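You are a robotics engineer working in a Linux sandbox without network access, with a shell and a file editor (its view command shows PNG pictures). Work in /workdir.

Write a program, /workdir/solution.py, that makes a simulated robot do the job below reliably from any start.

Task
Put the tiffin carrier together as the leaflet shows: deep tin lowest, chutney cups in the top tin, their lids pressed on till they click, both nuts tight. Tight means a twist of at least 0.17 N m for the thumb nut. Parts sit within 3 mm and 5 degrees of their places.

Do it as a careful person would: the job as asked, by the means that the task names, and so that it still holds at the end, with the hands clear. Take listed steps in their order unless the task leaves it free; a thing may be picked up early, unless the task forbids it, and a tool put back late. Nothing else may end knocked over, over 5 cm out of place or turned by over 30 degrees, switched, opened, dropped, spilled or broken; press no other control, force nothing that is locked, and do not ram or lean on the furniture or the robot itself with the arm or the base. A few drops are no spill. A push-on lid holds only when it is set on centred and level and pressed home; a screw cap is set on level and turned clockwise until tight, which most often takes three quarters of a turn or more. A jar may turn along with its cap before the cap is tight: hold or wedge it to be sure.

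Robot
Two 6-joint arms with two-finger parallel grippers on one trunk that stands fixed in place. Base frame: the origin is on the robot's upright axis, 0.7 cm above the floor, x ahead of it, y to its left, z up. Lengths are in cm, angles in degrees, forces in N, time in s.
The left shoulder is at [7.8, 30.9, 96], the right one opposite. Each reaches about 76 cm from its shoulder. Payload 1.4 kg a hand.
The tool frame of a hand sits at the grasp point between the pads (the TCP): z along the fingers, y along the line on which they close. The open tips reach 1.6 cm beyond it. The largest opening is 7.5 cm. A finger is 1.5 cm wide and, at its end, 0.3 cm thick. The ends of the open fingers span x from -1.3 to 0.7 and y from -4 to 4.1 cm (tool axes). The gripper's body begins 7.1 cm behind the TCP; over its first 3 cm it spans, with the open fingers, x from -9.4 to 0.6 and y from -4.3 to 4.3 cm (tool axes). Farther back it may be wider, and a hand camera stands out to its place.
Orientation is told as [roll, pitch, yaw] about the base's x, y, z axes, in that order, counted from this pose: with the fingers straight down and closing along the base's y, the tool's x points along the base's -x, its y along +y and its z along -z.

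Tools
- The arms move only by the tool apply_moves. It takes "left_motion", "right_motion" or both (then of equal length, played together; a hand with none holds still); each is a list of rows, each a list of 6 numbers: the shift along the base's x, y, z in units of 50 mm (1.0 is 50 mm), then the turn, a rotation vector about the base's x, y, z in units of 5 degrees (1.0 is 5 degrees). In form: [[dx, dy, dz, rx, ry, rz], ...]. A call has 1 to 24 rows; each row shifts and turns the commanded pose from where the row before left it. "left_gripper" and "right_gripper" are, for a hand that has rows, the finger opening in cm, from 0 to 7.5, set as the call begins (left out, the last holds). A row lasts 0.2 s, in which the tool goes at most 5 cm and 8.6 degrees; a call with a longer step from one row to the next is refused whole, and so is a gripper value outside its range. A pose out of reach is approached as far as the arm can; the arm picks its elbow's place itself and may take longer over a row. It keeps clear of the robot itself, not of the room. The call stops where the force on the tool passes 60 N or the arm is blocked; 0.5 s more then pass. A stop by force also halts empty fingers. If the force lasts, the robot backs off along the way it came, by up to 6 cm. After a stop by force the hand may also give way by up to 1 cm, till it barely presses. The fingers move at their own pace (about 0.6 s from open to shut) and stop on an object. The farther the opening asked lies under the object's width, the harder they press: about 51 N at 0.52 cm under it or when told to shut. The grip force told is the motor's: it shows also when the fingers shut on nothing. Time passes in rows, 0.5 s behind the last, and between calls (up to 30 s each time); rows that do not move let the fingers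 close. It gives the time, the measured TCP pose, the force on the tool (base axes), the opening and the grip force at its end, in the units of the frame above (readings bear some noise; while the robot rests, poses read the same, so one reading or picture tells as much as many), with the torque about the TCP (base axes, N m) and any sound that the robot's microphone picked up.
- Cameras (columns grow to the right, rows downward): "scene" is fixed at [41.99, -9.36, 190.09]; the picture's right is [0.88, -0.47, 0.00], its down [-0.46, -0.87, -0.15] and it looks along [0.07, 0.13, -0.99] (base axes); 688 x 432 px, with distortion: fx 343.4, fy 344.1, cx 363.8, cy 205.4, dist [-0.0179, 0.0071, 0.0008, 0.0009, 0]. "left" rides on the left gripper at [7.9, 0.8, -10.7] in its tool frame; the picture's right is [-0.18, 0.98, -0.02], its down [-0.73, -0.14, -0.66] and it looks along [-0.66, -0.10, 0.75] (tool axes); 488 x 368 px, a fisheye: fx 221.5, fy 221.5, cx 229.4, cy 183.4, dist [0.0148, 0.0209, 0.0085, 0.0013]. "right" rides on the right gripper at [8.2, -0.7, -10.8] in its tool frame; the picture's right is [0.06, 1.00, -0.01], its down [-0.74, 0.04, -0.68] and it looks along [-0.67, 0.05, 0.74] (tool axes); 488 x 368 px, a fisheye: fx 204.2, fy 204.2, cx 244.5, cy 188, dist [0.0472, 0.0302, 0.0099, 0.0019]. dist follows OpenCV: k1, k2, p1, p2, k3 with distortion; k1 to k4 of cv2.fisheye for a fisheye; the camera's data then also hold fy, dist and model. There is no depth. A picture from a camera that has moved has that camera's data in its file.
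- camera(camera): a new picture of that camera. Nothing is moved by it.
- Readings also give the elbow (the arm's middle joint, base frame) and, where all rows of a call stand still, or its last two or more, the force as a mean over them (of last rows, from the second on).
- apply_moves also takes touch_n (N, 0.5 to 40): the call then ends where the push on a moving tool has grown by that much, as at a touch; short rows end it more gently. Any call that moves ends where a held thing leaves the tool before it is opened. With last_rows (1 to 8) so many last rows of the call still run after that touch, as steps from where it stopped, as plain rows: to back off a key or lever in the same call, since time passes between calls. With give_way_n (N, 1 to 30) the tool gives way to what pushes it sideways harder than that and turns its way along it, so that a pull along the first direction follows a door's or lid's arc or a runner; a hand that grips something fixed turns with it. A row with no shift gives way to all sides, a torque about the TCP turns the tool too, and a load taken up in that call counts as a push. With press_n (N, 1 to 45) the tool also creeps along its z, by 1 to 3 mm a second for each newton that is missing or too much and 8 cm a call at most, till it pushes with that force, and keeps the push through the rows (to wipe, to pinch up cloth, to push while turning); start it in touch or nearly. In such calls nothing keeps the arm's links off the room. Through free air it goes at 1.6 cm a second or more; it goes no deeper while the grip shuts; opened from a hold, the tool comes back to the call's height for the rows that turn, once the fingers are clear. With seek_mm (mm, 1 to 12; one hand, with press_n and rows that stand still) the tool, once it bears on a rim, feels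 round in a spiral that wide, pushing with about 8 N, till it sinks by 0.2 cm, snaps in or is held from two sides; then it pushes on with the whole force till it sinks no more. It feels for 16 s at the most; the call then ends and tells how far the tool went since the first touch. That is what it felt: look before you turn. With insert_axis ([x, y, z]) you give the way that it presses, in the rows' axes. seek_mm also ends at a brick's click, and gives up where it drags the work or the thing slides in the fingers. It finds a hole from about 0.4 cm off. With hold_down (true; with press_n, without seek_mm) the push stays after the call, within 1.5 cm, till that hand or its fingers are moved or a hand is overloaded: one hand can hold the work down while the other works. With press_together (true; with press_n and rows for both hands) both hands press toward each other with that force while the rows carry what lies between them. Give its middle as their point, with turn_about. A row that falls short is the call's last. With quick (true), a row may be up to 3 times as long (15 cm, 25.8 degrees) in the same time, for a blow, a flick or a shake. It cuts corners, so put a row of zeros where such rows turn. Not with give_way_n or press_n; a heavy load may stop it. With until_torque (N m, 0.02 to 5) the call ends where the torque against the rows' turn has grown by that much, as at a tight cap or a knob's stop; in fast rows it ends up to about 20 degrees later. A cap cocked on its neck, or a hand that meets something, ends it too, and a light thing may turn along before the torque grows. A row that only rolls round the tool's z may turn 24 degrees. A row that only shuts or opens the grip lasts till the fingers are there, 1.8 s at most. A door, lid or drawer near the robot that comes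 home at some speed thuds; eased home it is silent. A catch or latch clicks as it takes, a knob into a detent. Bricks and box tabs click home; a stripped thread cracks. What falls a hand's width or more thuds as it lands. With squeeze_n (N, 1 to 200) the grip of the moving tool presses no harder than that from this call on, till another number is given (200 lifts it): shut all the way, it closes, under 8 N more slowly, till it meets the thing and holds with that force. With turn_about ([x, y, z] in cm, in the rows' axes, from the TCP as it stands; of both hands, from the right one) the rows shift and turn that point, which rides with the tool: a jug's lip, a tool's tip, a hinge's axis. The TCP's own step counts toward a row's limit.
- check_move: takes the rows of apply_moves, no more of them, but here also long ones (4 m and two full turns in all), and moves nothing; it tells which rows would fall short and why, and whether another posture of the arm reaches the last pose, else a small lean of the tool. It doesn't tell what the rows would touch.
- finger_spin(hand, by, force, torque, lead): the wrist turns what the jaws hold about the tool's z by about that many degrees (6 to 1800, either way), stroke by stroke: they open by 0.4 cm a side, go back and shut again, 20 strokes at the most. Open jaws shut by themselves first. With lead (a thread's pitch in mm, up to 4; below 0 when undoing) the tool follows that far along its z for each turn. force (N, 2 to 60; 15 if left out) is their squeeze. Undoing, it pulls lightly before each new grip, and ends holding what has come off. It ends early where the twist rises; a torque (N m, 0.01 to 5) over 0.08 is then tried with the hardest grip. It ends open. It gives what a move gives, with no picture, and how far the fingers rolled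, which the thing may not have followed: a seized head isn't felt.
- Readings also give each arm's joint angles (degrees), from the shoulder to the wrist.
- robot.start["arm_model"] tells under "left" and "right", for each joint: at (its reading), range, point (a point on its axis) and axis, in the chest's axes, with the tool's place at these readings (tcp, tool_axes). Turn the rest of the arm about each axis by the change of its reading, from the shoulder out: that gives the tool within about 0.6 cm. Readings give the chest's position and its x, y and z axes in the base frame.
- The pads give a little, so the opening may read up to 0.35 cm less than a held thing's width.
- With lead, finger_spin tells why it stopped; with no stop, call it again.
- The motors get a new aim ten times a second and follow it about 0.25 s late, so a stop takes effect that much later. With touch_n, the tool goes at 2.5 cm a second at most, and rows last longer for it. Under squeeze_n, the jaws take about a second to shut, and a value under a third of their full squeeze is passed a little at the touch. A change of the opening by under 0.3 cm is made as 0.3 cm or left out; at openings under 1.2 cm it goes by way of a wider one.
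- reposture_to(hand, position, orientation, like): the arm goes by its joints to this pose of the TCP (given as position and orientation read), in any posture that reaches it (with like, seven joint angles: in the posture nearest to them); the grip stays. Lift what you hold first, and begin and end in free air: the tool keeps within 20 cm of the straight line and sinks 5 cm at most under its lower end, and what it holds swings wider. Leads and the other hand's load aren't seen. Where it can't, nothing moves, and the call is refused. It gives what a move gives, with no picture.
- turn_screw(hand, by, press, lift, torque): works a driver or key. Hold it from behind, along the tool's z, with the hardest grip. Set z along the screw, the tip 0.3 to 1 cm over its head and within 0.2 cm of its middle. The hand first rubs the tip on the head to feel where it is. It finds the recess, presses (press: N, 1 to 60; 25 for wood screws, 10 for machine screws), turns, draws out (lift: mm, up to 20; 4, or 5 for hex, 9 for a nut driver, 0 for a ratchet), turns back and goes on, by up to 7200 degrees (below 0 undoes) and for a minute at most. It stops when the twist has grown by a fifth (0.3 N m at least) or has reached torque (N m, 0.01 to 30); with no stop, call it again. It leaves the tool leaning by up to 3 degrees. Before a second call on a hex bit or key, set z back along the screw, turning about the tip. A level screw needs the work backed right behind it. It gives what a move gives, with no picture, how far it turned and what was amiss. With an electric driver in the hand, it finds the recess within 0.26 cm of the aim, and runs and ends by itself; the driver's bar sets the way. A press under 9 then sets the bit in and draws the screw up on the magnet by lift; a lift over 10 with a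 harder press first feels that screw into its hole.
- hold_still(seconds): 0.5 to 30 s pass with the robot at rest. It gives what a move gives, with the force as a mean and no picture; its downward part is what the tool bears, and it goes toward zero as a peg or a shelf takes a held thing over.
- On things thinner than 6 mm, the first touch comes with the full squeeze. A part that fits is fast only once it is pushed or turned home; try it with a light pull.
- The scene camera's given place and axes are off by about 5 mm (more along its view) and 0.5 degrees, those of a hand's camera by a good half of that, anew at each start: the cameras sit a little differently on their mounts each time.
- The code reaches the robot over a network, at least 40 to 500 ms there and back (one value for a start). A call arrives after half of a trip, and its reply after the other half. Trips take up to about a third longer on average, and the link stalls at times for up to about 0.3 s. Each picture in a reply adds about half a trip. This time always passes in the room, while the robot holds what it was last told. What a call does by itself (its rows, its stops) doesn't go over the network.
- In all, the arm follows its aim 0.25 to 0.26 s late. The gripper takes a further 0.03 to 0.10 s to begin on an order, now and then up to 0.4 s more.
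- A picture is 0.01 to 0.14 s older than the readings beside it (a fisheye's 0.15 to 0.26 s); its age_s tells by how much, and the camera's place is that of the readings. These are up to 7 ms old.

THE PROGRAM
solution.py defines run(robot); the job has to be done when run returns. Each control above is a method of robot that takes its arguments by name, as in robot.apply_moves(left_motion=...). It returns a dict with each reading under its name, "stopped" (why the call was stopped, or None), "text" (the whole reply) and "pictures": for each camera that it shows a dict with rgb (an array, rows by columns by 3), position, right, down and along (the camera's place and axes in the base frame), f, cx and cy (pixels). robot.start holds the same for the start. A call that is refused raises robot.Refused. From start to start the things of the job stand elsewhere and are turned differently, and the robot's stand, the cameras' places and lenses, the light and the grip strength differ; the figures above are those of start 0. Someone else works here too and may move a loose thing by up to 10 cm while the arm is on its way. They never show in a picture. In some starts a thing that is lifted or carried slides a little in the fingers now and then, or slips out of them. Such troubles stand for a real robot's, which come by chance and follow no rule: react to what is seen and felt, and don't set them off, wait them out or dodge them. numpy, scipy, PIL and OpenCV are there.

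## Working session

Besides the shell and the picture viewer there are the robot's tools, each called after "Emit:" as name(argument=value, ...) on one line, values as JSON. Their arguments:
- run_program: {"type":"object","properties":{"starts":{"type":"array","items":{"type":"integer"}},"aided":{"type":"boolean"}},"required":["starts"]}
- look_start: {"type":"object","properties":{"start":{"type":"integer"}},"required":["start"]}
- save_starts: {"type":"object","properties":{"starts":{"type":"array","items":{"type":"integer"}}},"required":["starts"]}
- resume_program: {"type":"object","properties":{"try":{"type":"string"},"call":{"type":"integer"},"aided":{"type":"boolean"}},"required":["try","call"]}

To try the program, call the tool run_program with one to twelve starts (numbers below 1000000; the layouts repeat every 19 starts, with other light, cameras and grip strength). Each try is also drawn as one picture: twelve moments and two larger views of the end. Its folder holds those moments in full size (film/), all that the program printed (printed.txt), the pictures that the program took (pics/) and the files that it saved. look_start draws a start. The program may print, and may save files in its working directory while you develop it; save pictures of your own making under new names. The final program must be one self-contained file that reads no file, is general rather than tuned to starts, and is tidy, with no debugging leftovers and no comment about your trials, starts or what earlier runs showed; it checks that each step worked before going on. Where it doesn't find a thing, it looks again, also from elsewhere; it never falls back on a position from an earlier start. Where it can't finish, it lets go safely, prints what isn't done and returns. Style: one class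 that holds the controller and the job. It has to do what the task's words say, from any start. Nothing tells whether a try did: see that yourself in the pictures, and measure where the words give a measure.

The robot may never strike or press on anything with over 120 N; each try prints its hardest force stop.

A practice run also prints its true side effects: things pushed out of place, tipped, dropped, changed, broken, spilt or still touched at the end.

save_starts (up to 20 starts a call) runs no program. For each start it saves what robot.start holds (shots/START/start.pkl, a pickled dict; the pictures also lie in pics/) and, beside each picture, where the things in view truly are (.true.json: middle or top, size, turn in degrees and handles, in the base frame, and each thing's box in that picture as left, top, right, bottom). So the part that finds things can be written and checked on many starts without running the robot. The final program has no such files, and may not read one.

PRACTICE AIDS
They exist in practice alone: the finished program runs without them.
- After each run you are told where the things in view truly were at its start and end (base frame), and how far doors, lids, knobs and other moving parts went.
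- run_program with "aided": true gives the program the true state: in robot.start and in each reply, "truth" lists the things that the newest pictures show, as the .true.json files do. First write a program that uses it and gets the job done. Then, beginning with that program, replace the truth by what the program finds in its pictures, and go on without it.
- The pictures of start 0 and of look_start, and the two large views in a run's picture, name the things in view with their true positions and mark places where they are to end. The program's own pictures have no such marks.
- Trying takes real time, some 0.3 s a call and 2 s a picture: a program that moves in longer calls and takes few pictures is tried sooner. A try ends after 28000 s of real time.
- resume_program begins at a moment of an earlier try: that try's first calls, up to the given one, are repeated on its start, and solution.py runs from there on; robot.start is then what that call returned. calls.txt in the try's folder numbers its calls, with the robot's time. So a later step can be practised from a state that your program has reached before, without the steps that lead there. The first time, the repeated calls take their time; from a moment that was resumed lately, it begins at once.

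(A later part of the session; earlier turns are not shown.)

```bash
cd /workdir; ls; ls src dev runs; wc -l src/*.py dev/*.py; cat src/a_math.py
```

```text
dev
pics
runs
shots
solution.py
src
start0
v
dev:
G.pkl
armpart.py
build.sh
data.pkl
err.pkl
fit0.py
geo.py
kin.py
lib.py
mont.py
mounts.pkl
q.pkl
t1.py
t10.py
t11.py
t12.py
t13.py
t14.py
t15.py
t16.py
t17.py
t2.py
t3.py
t4.py
t5.py
t6.py
t7.py
t8.py
t9.py
tail.py
vis0.py
x1.py
x2.py
x3.py
x4.py
x5.py
x6.py
xbase.py
xbase2.py

runs:
002_start2
003_start2
004_start2
005_start0
005_start10
005_start7
006_start0
007_start1
008_start0
008_start2
008_start5

src:
a_math.py
b_shapes.py
c_vision.py
d_estimate.py
e_motion.py
f_grasp.py
f_job.py
   163 src/a_math.py
   219 src/b_shapes.py
   150 src/c_vision.py
   228 src/d_estimate.py
   176 src/e_motion.py
    57 src/f_grasp.py
     1 src/f_job.py
    25 dev/armpart.py
    58 dev/fit0.py
    74 dev/geo.py
    44 dev/kin.py
  1067 dev/lib.py
    15 dev/mont.py
    15 dev/t1.py
    19 dev/t10.py
     6 dev/t11.py
    11 dev/t12.py
    25 dev/t13.py
    13 dev/t14.py
    32 dev/t15.py
    14 dev/t16.py
    15 dev/t17.py
    45 dev/t2.py
     7 dev/t3.py
    12 dev/t4.py
    21 dev/t5.py
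    43 dev/t6.py
    80 dev/t7.py
    16 dev/t8.py
    47 dev/t9.py
    73 dev/tail.py
    50 dev/vis0.py
    34 dev/x1.py
    49 dev/x2.py
    22 dev/x3.py
    47 dev/x4.py
    27 dev/x5.py
    59 dev/x6.py
    37 dev/xbase.py
    24 dev/xbase2.py
  3120 total
"""Put a tiffin carrier together with two arms.

One Gaussian estimate holds the arms' errors, the cameras' places and the pose of every part. Each
picture improves it by fitting the parts' outlines. Grasps and paths are planned on that estimate,
and every step is checked by eye or by feel before the next one begins.
Lengths are in cm. Angles are in degrees, except in twists, which are in radians.
"""
import itertools
import math
from types import SimpleNamespace as Record

import cv2
import numpy as np
from scipy.spatial.transform import Rotation

DEG = math.pi / 180
UP = np.array([0.0, 0.0, 1.0])
FINGERS_DOWN = np.diag([-1.0, 1.0, -1.0])


# ---------------------------------------------------------------- poses

def turn(vector):
    return cv2.Rodrigues(np.array(vector, float))[0]


def turn_vector(rotation):
    return Rotation.from_matrix(rotation).as_rotvec()


def pose(place=(0, 0, 0), rotation=None):
    result = np.eye(4)
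    result[:3, 3] = place
    if rotation is not None:
        result[:3, :3] = rotation
    return result


def level(place, yaw=0.0):
    return pose(place, turn(UP * yaw * DEG))


def nudge(twist):
    return pose(twist[:3], turn(twist[3:6]))


def inverse(frame):
    return pose(-frame[:3, 3] @ frame[:3, :3], frame[:3, :3].T)


def carry(frame, points):
    return np.asarray(points) @ frame[:3, :3].T + frame[:3, 3]


def shifted(frame, offset):
    return pose(frame[:3, 3] + offset, frame[:3, :3])


def gap(start, end):
    """The shift and the turn, both in base axes, that lead from one pose to another."""
    return np.r_[end[:3, 3] - start[:3, 3], turn_vector(end[:3, :3] @ start[:3, :3].T)]


def advanced(frame, step):
    return pose(frame[:3, 3] + step[:3], turn(step[3:]) @ frame[:3, :3])


def adjoint(frame):
    """Maps a twist in the frame's own axes to a twist about the base's origin."""
    rotation = frame[:3, :3]
    result = np.zeros((6, 6))
    result[:3, :3] = result[3:, 3:] = rotation
    result[:3, 3:] = np.cross(frame[:3, 3], rotation.T).T
    return result


def norm(vectors):
    return np.linalg.norm(vectors, axis=-1)


def unit(vectors):
    return vectors / (norm(vectors)[..., None] + 1e-12)


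def heading(azimuth):
    azimuth = np.asarray(azimuth) * DEG
    return np.stack([np.cos(azimuth), np.sin(azimuth), 0 * azimuth], -1)


def bearing(vector):
    return math.degrees(math.atan2(vector[1], vector[0]))


def wrapped(angle, period=360):
    return (angle + period / 2) % period - period / 2


def slant(frame):
    return math.degrees(math.acos(min(1.0, max(-1.0, frame[2, 2]))))


def hand_pose(place, azimuth, tilt, lean=0.0):
    """A hand that faces the azimuth, its fingers tilted forward and leaning to the left."""
    return pose(place, turn(UP * azimuth * DEG) @ turn([lean * DEG, 0, 0])
                @ turn([0, -tilt * DEG, 0]) @ FINGERS_DOWN)


# ---------------------------------------------------------------- arm kinematics

def forward(arm, angles):
    """The tool's pose at these joint angles, and a point and a direction of each joint's axis."""
    frame, points, axes = np.eye(4), [], []
    for point, axis, angle in zip(arm.points, arm.axes, angles - arm.at):
        point, axis = carry(frame, point), frame[:3, :3] @ axis
        rotation = turn(axis * angle * DEG)
        frame = pose(point - rotation @ point, rotation) @ frame
        points.append(point)
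        axes.append(axis)
    return frame @ arm.tool_at, np.array(points), np.array(axes)


def measure_links(arm):
    """Reads the link lengths off the arm's model, in a posture that lays them all in one plane."""
    tool, points, axes = forward(arm, np.array([0.0, 0, 90, 90, 90, 0]))
    forearm = points[3] - points[2]
    arm.foot, arm.shoulder, arm.mirror = points[0], points[1], np.sign(axes[0, 2])
    arm.upper, arm.lower = norm(points[2] - points[1]), norm(forearm)
    arm.crook = math.atan2(forearm[2], forearm[0])
    arm.drop = points[3, 2] - points[4, 2]
    arm.wrist = carry(inverse(tool), [points[5, 0], points[5, 1], points[4, 2]])


def joint_angles(arm, tool):
    """The joint angles for a tool pose, and how many degrees the tightest joint has to spare."""
    wrist = carry(tool, arm.wrist)
    swing = bearing(wrist - arm.foot)
    local = turn(UP * -swing * DEG) @ tool[:3, :3]
    pitch = math.atan2(local[0, 2], local[2, 2]) % (2 * math.pi)
    yaw = math.asin(min(1.0, max(-1.0, local[1, 2])))
    out = norm((wrist - arm.foot)[:2]) - (arm.shoulder - arm.foot)[0] - arm.drop * math.sin(pitch)
    rise = wrist[2] - arm.shoulder[2] - arm.drop * math.cos(pitch)
    cosine = (out ** 2 + rise ** 2 - arm.upper ** 2 - arm.lower ** 2) / (2 * arm.upper * arm.lower)
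    bend = math.acos(min(1.0, max(-1.0, cosine)))
    lift = math.atan2(out, rise) - math.atan2(arm.lower * math.sin(bend), arm.upper + arm.lower * math.cos(bend))
    hinge = np.array([math.cos(pitch), 0, -math.sin(pitch)])
    roll = math.atan2(-hinge @ local[:, 1], hinge @ local[:, 0])
    elbow = bend + arm.crook
    angles = np.array([swing * DEG * arm.mirror, lift, elbow, pitch - lift - elbow,
                       math.pi / 2 - yaw * arm.mirror, roll * arm.mirror]) / DEG
    stretch = bend / DEG - 18 - 500 * max(0.0, cosine - 1)
    return angles, min(stretch, np.min(angles - arm.limits[:, 0]), np.min(arm.limits[:, 1] - angles))


def error_terms(angles, tool, points, axes):
    """What each joint's error may consist of: an offset, a wave over its turn, and sag."""
    weight = np.cross((tool[:3, 3] + points[5]) / 2 - points, -UP) / 50
    return np.hstack([np.diag(term) for term in (np.ones(6), np.sin(angles * DEG), np.cos(angles * DEG),
                                                 np.sum(weight * axes, 1))])


ERROR_SPREADS = [0.1, 0.2, 0.2, 2.5, 0.8, 2.0] + 2 * [0.15, 0.2, 0.15, 0.2, 0.7, 0.2] + [0, 0.4, 0.4, 1.6, 1.0, 0]
```

```bash
cd /workdir; cat src/b_shapes.py src/c_vision.py
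```

```text
# ---------------------------------------------------------------- shapes of the parts and of the hand

SPAN = 6.95  # from the carrier's axis to a rod
HEIGHT = {'frame': 16.0, 'deep tin': 5.6, 'shallow tin': 3.85, 'top tin': 5.0, 'tiffin lid': 2.48,
          'handle': 4.93, 'cup': 3.1, 'cup lid': 0.87, 'nut': 1.35}
FRAME = Record(disc=5.8, top=1.27, rod=0.275, tab=1.14, tab_end=8.0, tab_top=0.3)
TIN = Record(rim=5.86, mouth=5.62, wall=5.6, band=1.2, floor=0.7, floor_edge=5.55, lug_drop=0.81, lug=0.81, hole=0.37)
SEAT = Record(out=2.9, inner=2.03, outer=2.25, top=1.12)
LID = Record(rim=5.84, top=0.78, dish=4.33, dish_top=0.72, lug_top=0.77, knob=0.9)
HANDLE = Record(tab_top=0.32, half=1.01, hole=0.35, post=3.45, bar=0.68, bar_level=4.22)
CUP = Record(rim=1.95, mouth=1.78, wall=1.9)
CAP = Record(rim=2.13, foot=2.13)
NUT = Record(head=1.22, neck=0.5, boss=0.65, hole=0.33)
# Cross-sections of a finger, as its z, its thickness and the x of its far edge.
FINGER = np.array([(1.55, 0.2, -0.55), (-1.4, 0.66, -2.9), (-5.13, 2.22, -5.9), (-6.4, 2.38, -7.0)])
FINGER_BACK = 0.74
FINGERTIP = np.array([0.3, 0, 1.55])


def arc(centre, radius, step, sign=0, middle=0.0, half=180.0):
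    """Points and tangents of a level arc. Sign 1 tells that its inside is brighter, -1 its outside."""
    count = max(4, round(2 * half * DEG * round(radius, 1) / step))
    out = heading(middle + half * ((2 * np.arange(count) + 1) / count - 1))
    return np.asarray(centre) + radius * out, np.cross(UP, out), sign


def line(start, end, step):
    start, run = np.array(start, float), np.subtract(end, start)
    count = max(2, round(round(float(norm(run)), 1) / step))
    return start + np.outer((np.arange(count) + 0.5) / count, run), np.tile(unit(run), (count, 1)), 0


def flanks(start, end, radius, eye, step):
    """The two lines that bound a cylinder, seen from the eye."""
    start, end = np.array(start, float), np.array(end, float)
    axis = unit(end - start)
    sight = eye - start - axis * ((eye - start) @ axis)
    near = min(0.9, radius / norm(sight))
    offsets = [radius * unit(near * unit(sight) + side * math.sqrt(1 - near ** 2) * np.cross(axis, unit(sight)))
               for side in (1, -1)]
    return [line(start + offset, end + offset, step) for offset in offsets]


def seat_places():
    return SEAT.out * heading([30, 150, 270])


def outline(kind, eye, step):
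    """The edges that a part may show to an eye, in the part's own axes."""
    facing, top = bearing(eye), HEIGHT[kind]

    def rim(radius, z, sign=0):
        return arc([0, 0, z], radius, step, sign)

    def foot(radius, z, half=60):
        return arc([0, 0, z], radius, step, 0, facing, half)

    def wall(radius, low, high):
        return flanks([0, 0, low], [0, 0, high], radius, eye, step)

    def lugs(z, radius, hole, half=115):
        return [edge for side in (1, -1) for edge in (
            arc([side * SPAN, 0, z], radius, 0.6 * step, 0, 90 - 90 * side, half),
            arc([side * SPAN, 0, z], hole, 0.6 * step))]

    if kind == 'frame':
        edges = [rim(FRAME.disc, FRAME.top), foot(FRAME.disc, 0, 50)]
        for side in (1, -1):
            x, z = side * SPAN, FRAME.tab_top
            edges += flanks([x, 0, 1.2], [x, 0, 12], FRAME.rod, eye, 1.5 * step)
            edges += flanks([x, 0, 12], [x, 0, top - 0.1], FRAME.rod, eye, 0.7 * step)
            edges += [arc([x, 0, top], 0.8 * FRAME.rod, step, 0, bearing([x, 0, 0] - eye), 40),
                      line([side * FRAME.tab_end, -0.6, z], [side * FRAME.tab_end, 0.6, z], step)]
            edges += [line([side * 6, y, z], [side * 7.5, y, z], step) for y in (FRAME.tab, -FRAME.tab)]
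        return edges
    if kind.endswith('tin'):
        edges = [rim(TIN.rim, top, 1), rim(TIN.mouth, top, -1), foot(TIN.rim, top - TIN.band, 55),
                 foot(TIN.wall, 0, 55), arc([0, 0, TIN.floor], TIN.floor_edge, 2 * step)]
        edges += wall(TIN.wall, 0.4, top - TIN.band - 0.2) + lugs(top - TIN.lug_drop, TIN.lug, TIN.hole)
        if kind == 'top tin':
            edges += [arc(seat + z * UP, radius, step, sign, bearing(eye - seat) + side, 85)
                      for seat in seat_places() for radius, z, sign, side in (
                          (SEAT.inner, SEAT.top, 1, 0), (SEAT.outer, TIN.floor, -1, 0),
                          (SEAT.inner, TIN.floor, 1, 180), (SEAT.outer, SEAT.top, -1, 180))]
        return edges
    if kind == 'tiffin lid':
        return ([rim(LID.rim, LID.top), rim(LID.dish, LID.dish_top), rim(LID.knob, top)]
                + wall(LID.knob, 1.5, top - 0.15) + lugs(LID.lug_top, TIN.lug, TIN.hole))
    if kind == 'handle':
        z = HANDLE.tab_top
        edges = lugs(z, HANDLE.half, HANDLE.hole, 90)
        edges += flanks([-3.2, 0, HANDLE.bar_level], [3.2, 0, HANDLE.bar_level], HANDLE.bar, eye, step)
        for side, y in itertools.product((1, -1), (HANDLE.half, -HANDLE.half)):
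            edges += [line([side * 3.7, y, z], [side * 6.6, y, z], step),
                      line([side * HANDLE.post, y, 0.5], [side * HANDLE.post, y, 3.5], step)]
        return edges
    if kind == 'cup':
        return [rim(CUP.rim, top, 1), rim(CUP.mouth, top, -1), foot(CUP.wall, 0)] + wall(CUP.wall, 0.2, top - 0.3)
    if kind == 'cup lid':
        return [rim(CAP.rim, top), foot(CAP.foot, 0, 70)] + wall(CAP.foot, 0.1, top - 0.1)
    return [rim(NUT.head, top), foot(NUT.head, NUT.neck, 70), rim(NUT.hole, top)] + wall(NUT.head, NUT.neck, top)


def solids(kind):
    """A part as upright tubes: x, y, inner radius, outer radius, lowest z and highest z."""
    top = HEIGHT[kind]

    def pair(x, *tube):
        return [(x, 0, *tube), (-x, 0, *tube)]

    if kind == 'frame':
        tubes = [(0, 0, 0, 5.7, 0, 1.0)] + pair(SPAN, 0, FRAME.rod, 0, top) + pair(SPAN, 0, 1.05, 0, 0.25)
    elif kind.endswith('tin'):
        tubes = [(0, 0, 5.5, 5.6, 0, top - 0.03), (0, 0, 5.6, 5.78, top - 1, top - 0.03), (0, 0, 0, 5.5, 0, 0.55)]
        tubes += pair(SPAN, 0.4, 0.75, top - 1, top - 0.85)
    elif kind == 'tiffin lid':
        tubes = [(0, 0, 0, 5.7, 0, 0.65), (0, 0, 0, 0.8, 0.65, top - 0.05)] + pair(SPAN, 0.4, 0.75, 0.6, 0.72)
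    elif kind == 'handle':
        tubes = [(x, 0, 0, 0.55, 3.7, 4.75) for x in np.linspace(-3, 3, 9)]
        tubes += [(x, y, 0, 0.15, 0, 4.8) for x in (3.45, -3.45) for y in (-0.8, -0.27, 0.27, 0.8)]
        tubes += pair(4.5, 0, 0.9, 0, 0.25) + pair(5.7, 0, 0.9, 0, 0.25) + pair(SPAN, 0.4, 0.9, 0, 0.25)
    elif kind == 'cup':
        tubes = [(0, 0, 1.8, 1.87, 0, top - 0.03), (0, 0, 0, 1.8, 0, 0.1)]
    elif kind == 'cup lid':
        tubes = [(0, 0, 0, 2.08, 0, top - 0.05)]
    else:
        tubes = [(0, 0, 0, 1.17, NUT.neck, top - 0.03), (0, 0, 0, NUT.boss, 0, NUT.neck)]
    return np.array(tubes, float)


SOLIDS = {kind: solids(kind) for kind in HEIGHT}


def hidden(points, eye, tubes):
    """Which points lie behind the tubes, seen from the eye."""
    sight = (eye - points)[:, None]
    start = points[:, None, :2] - tubes[:, :2]
    skip = 0.2 / norm(sight)
    inner, outer, low, high = tubes[:, 2:].T
    square, along = np.sum(sight[..., :2] ** 2, -1) + 1e-9, np.sum(start * sight[..., :2], -1)
    root = along ** 2 - square * (np.sum(start ** 2, -1) - outer ** 2)
    result = False
    for side in (1, -1):
        reach = (side * np.sqrt(root.clip(0)) - along) / square
        z = points[:, 2:] + reach * sight[..., 2]
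        result = result | (root > 0) & (reach > skip) & (reach < 1) & (z > low) & (z < high)
    reach = (high - points[:, 2:]) / (sight[..., 2] + 1e-9)
    radius = norm(start + reach[..., None] * sight[..., :2])
    return np.any(result | (reach > skip) & (reach < 1) & (radius >= inner) & (radius < outer), 1)


def distance_to(points, tubes):
    """How far each point is from the nearest tube."""
    inner, outer, low, high = tubes[:, 2:].T
    radius = np.hypot(points[:, :1] - tubes[:, 0], points[:, 1:2] - tubes[:, 1])
    sideways = np.maximum(radius - outer, inner - radius).clip(0)
    upright = np.maximum(points[:, 2:] - high, low - points[:, 2:]).clip(0)
    return np.hypot(sideways, upright).min(1)


def obstacle(frame, tubes):
    """Tubes at a pose, with a ball around them."""
    low, high = tubes[:, 4].min(), tubes[:, 5].max()
    radius = math.hypot((high - low) / 2, np.max(norm(tubes[:, :2]) + tubes[:, 3]))
    return inverse(frame), tubes, carry(frame, (low + high) / 2 * UP), radius


def skin(kind):
    """Points all over a part."""
    return np.vstack([arc([x, y, z], outer, 0.6)[0] for x, y, _, outer, low, high in SOLIDS[kind]
                      for z in np.linspace(low, high, 1 + round(high - low))])


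def finger_outline(width, eye):
    """The fingers' edges as their own camera sees them, in the tool's axes."""
    edges = []
    for side in (1, -1):
        back = [[FINGER_BACK, side * (width / 2 + y), z] for y, z in ((0.22, 1.05), (0.66, -1.4), (2.22, -5.13))]
        edges += [line(start, end, 0.25) for start, end in zip(back, back[1:])]
        edges.append(line([FINGER_BACK, side * width / 2, 1.3], [FINGER_BACK, side * (width / 2 + 0.15), 1.3], 1))
        if width > 3.5 and width / 2 - side * eye[1] > 1:
            edges.append(line([-1.2, side * (width / 2 - 0.05), 0.43], [-4.9, side * (width / 2 + 0.17), -3.63], 0.3))
    return edges


def hand_blocks(width, mount):
    """The hand as blocks in the tool's axes, each given by its corners, indexed along its three sides."""
    def box(xs, ys, zs):
        return np.array(list(itertools.product(xs, ys, zs)), float).reshape(2, 2, 2, 3)

    blocks = [np.array([[[[x, side * (width / 2 + y), z] for y in (0, thick)] for x in (FINGER_BACK, far)]
                        for z, thick, far in sections])
              for side in (1, -1) for sections in zip(FINGER, FINGER[1:])]
    blocks += [box((-9.4, 0.7), (-4.4, 4.4), (-6.6, -10)), box((-7.6, -1.2), (-3.2, 3.2), (-10, -20))]
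    camera = carry(mount, box((-1.3, 1.3), (-1.3, 1.3), (-2.4, 0.2)))
    stalk = box((0, 1), (-0.5, 0.5), (-0.5, 0.5))
    stalk[0] += [-1.5, 0, -12.2]
    stalk[1] += camera.mean((0, 1, 2)) - [1, 0, 0]
    return blocks + [camera, stalk]


def hand_tubes(width, mount):
    """The hand and its wrist, more roughly, as tubes along the tool's z."""
    tubes = [(x, side * (width / 2 + y), 0, radius, low, high) for side in (1, -1) for x, y, radius, low, high in (
        (-0.3, 0.1, 0.9, -1, 1.6), (-1.2, 0.3, 1.7, -3.5, -1), (-2.5, 0.6, 3.0, -6.6, -3.5))]
    x, y, z = mount[:3, 3]
    return np.array(tubes + [(-4.4, 0, 0, 6.0, -10, -6.6), (-4.4, 0, 0, 4.0, -14, -10), (-4.4, 0, 0, 6.5, -28, -14),
                             (x + 0.7, y, 0, 1.8, z - 2.5, z + 1), (x / 2, y, 0, x / 2, z - 2, z - 0.5)])


def block_surface(corners, spacing):
    """Points on the faces of a block."""
    counts = [2 + int(norm(np.diff(corners, axis=axis)).max() / spacing) for axis in range(3)]
    weights = [np.linspace([1, 0], [0, 1], count) for count in counts]
    outside = np.ones(counts, bool)
    outside[1:-1, 1:-1, 1:-1] = False
    return np.einsum('ai,bj,ck,ijkd->abcd', *weights, corners)[outside]


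# ---------------------------------------------------------------- pictures

def open_view(picture):
    """A picture with its lens, and the maps that the outline fits work on."""
    rgb = np.asarray(picture['rgb'])
    view = Record(rgb=rgb, fisheye=picture.get('model') == 'fisheye', dist=picture['dist'],
                  focal=np.array([picture['f'], picture['fy']]), centre=np.array([picture['cx'], picture['cy']]),
                  smooth=cv2.GaussianBlur(rgb.astype(np.float32), (0, 0), 0.7))
    axes = np.array([picture['right'], picture['down'], picture['along']]).T
    view.given = pose(picture['position'], Rotation.from_matrix(axes).as_matrix())
    unlit = cv2.morphologyEx((rgb.max(2) < 6).astype(np.uint8), cv2.MORPH_OPEN, np.ones((5, 5)))
    view.lit = cv2.dilate(unlit, np.ones((7, 7))) == 0
    view.lit[:3] = view.lit[-3:] = view.lit[:, :3] = view.lit[:, -3:] = False
    across, down = (cv2.Sobel(view.smooth, cv2.CV_32F, *order) / 8 for order in ((1, 0), (0, 1)))
    slopes = np.stack([norm(across * math.cos(a) + down * math.sin(a)) for a in np.arange(8) * math.pi / 8])
    slopes = slopes / (slopes.max(0) + 6)
    view.slopes = np.stack([cv2.GaussianBlur(layer, (0, 0), 1.0) for layer in slopes ** 3 - np.mean(slopes ** 3, 0)])
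    return view


def project(view, points):
    """Pixels of points given in the camera's axes."""
    k = view.dist
    if view.fisheye:
        radius = np.hypot(points[..., 0], points[..., 1]) + 1e-9
        angle = np.arctan2(radius, points[..., 2]).clip(0, 1.6)
        square = angle ** 2
        scale = angle * (1 + square * (k[0] + square * (k[1] + square * (k[2] + square * k[3])))) / radius
        return points[..., :2] * scale[..., None] * view.focal + view.centre
    x, y = (np.clip(points[..., axis] / np.maximum(points[..., 2], 1e-3), -3, 3) for axis in (0, 1))
    square = x * x + y * y
    scale = 1 + square * (k[0] + square * (k[1] + square * k[4]))
    return np.stack([x * scale + 2 * k[2] * x * y + k[3] * (square + 2 * x * x),
                     y * scale + 2 * k[3] * x * y + k[2] * (square + 2 * y * y)], -1) * view.focal + view.centre


def lookup(layer, pixels):
    index = np.rint(pixels).astype(int)
    return layer[index[..., 1].clip(0, layer.shape[0] - 1), index[..., 0].clip(0, layer.shape[1] - 1)]


def sample(image, pixels):
    pixels = pixels.astype(np.float32)
    return cv2.remap(image, pixels[..., 0], pixels[..., 1], cv2.INTER_LINEAR, borderMode=cv2.BORDER_REPLICATE)


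def cover(view, mask, points):
    """Marks the hull of these points, given in the camera's axes."""
    points = points[points[:, 2] > -0.1 * norm(points)]
    if len(points) > 2:
        cv2.fillConvexPoly(mask, cv2.convexHull(np.rint(project(view, points)).astype(np.int32)), 1)


def bundle(edges):
    return Record(points=np.vstack([edge[0] for edge in edges]), tangents=np.vstack([edge[1] for edge in edges]),
                  signs=np.concatenate([np.full(len(edge[0]), edge[2]) for edge in edges]),
                  curves=np.concatenate([np.full(len(edge[0]), k) for k, edge in enumerate(edges)]))


def subset(edges, keep):
    return Record(**{name: values[keep] for name, values in vars(edges).items()})


def trace(view, frame, scale, edges):
    """Pixels and normals of an outline, and how the pixels move with the part's twist and size."""
    points = carry(frame, scale * edges.points)
    pixels = project(view, points)
    by_shift = np.stack([project(view, points + 0.01 * axis) - pixels for axis in frame[:3, :3].T], -1) / 0.01
    lever = edges.points[:, None]
    motion = np.concatenate([by_shift, np.cross(scale * lever, by_shift), np.sum(by_shift * lever, -1)[..., None]], -1)
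    return pixels, unit(np.einsum('nij,nj->ni', by_shift, edges.tangents))[:, ::-1] * [1, -1], motion


def nearest_edges(view, pixels, normals, signs, reach):
    """For each outline point, how far along its normal the picture has an edge, and how clear that is."""
    steps = np.arange(-reach - 1, reach + 1.01, 0.5)
    across = pixels[:, None] + steps[:, None] * normals[:, None]
    along = normals[:, None, ::-1] * [1, -1]
    before, middle, after = (sample(view.smooth, across + side * along) for side in (-1, 0, 1))
    profile = (before + middle + after) / 3
    rise = (profile[:, 3:-1] - profile[:, 1:-3]) / 1.7
    slope = norm(rise) * (rise.sum(-1) * signs[:, None] >= 0)
    peaks = np.zeros_like(slope)
    peaks[:, 1:-1] = slope[:, 1:-1] * (slope[:, 1:-1] >= slope[:, :-2]) * (slope[:, 1:-1] > slope[:, 2:])
    peaks *= peaks > 0.55 * norm(after - before)[:, 2:-2]
    steps = steps[2:-2]
    best = np.argmax(np.sqrt(peaks) * np.exp(-(steps / reach) ** 2), 1).clip(1, len(steps) - 2)
    rows = np.arange(len(best))
    left, top, right = (slope[rows, best + side] for side in (-1, 0, 1))
    offset = steps[best] + 0.5 * np.clip(0.5 * (left - right) / np.minimum(left - 2 * top + right, -1e-6), -1, 1)
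    return offset, np.clip((peaks[rows, best] - 3) / 9, 0, 1) * lookup(view.clear, pixels)


def search(view, pixels, normals, motion, prior):
    """The change of pose and size, among those the prior allows, that puts an outline on the most edges."""
    values, vectors = np.linalg.eigh(prior)
    root = vectors * np.sqrt(values.clip(0))
    some = np.linspace(0, len(pixels) - 1, min(len(pixels), 120)).astype(int)
    pixels, motion = pixels[some], motion[some] @ root
    layers = np.rint(np.arctan2(normals[some, 1], normals[some, 0]) / (math.pi / 8)).astype(int) % 8
    sizes, axes = np.linalg.eigh(np.einsum('nij,nik->jk', motion, motion) / len(some))
    sizes = np.sqrt(sizes.clip(1e-9))
    if sizes.max() < 1.2:
        return np.zeros(len(prior))
    random, guesses = np.random.default_rng(0), np.zeros((1, len(prior)))
    spread = 1.3 * (sizes > 0.5)
    for count, width in ((int(np.clip(40 * sizes[-1] * sizes[-2], 1000, 8000)), 2.0), (2000, 1.0), (1000, 0.5), (500, 0)):
        guesses = np.resize(guesses, (count, len(prior))) + spread * random.normal(size=(count, len(prior))) @ axes.T
        moved = np.rint(pixels + (guesses @ motion.reshape(-1, len(prior)).T).reshape(count, -1, 2)).astype(int)
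        x, y = moved[..., 0].clip(0, view.lit.shape[1] - 1), moved[..., 1].clip(0, view.lit.shape[0] - 1)
        score = np.mean(view.slopes[layers, y, x] * view.clear[y, x], 1) - 0.002 * np.sum(guesses ** 2, 1)
        guesses = guesses[np.argsort(-score)[:count // 100]]
        spread = np.minimum(0.5, width / sizes) * (sizes > 0.5)
    return root @ guesses[0]


def fit(view, frame, scale, visible, prior):
    """Fits an outline to the picture. `visible` gives the edges to be seen at a pose; `prior` is the
    covariance of the part's twist against the camera and of its size. Returns the change found, the
    picture's information on it, and the share of the outline that the picture bears out."""
    edges = visible(frame)
    if len(edges.points) < 12:
        return None
    change = search(view, *trace(view, frame, scale, edges), prior)
    edges = visible(frame @ nudge(change))
    if len(edges.points) < 12:
        return None
    member = np.eye(edges.curves.max() + 1)[edges.curves]
    for reach in (3.5, 2.5, 2.0, 2.0):
        pixels, normals, motion = trace(view, frame @ nudge(change), scale + change[6], edges)
        offset, clarity = nearest_edges(view, pixels, normals, edges.signs, reach)
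        slope = np.einsum('ni,nij->nj', normals, motion)
        target, miss = offset + slope @ change, offset
        # A whole edge may seem displaced by glare or by an error of the model.
        slack = 0.3 ** 2 + (0.025 * view.focal[0] / norm(frame[:3, 3])) ** 2
        for width in np.linspace(reach, reach / 3, 4):
            weight = clarity / (1 + (miss / width) ** 2) ** 2 / 0.6 ** 2
            weighted = slope.T * weight
            shared, total = weighted @ member, weight @ member + 1 / slack
            information = weighted @ slope - shared / total @ shared.T
            evidence = weighted @ target - shared / total @ (weight * target @ member)
            change = prior @ np.linalg.solve(np.eye(7) + information @ prior, evidence)
            miss = target - slope @ change
            miss -= 0.5 * member @ (weight * miss @ member / total)
    agreement = clarity * np.exp(-0.5 * (miss / 0.8) ** 2)
    return Record(change=change, information=information, evidence=evidence, count=len(miss),
                  share=agreement.mean(), pixels=pixels, agreement=agreement, edges=edges, normals=normals,
                  surprise=change @ np.linalg.solve(np.eye(7) + information @ prior, evidence))
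```

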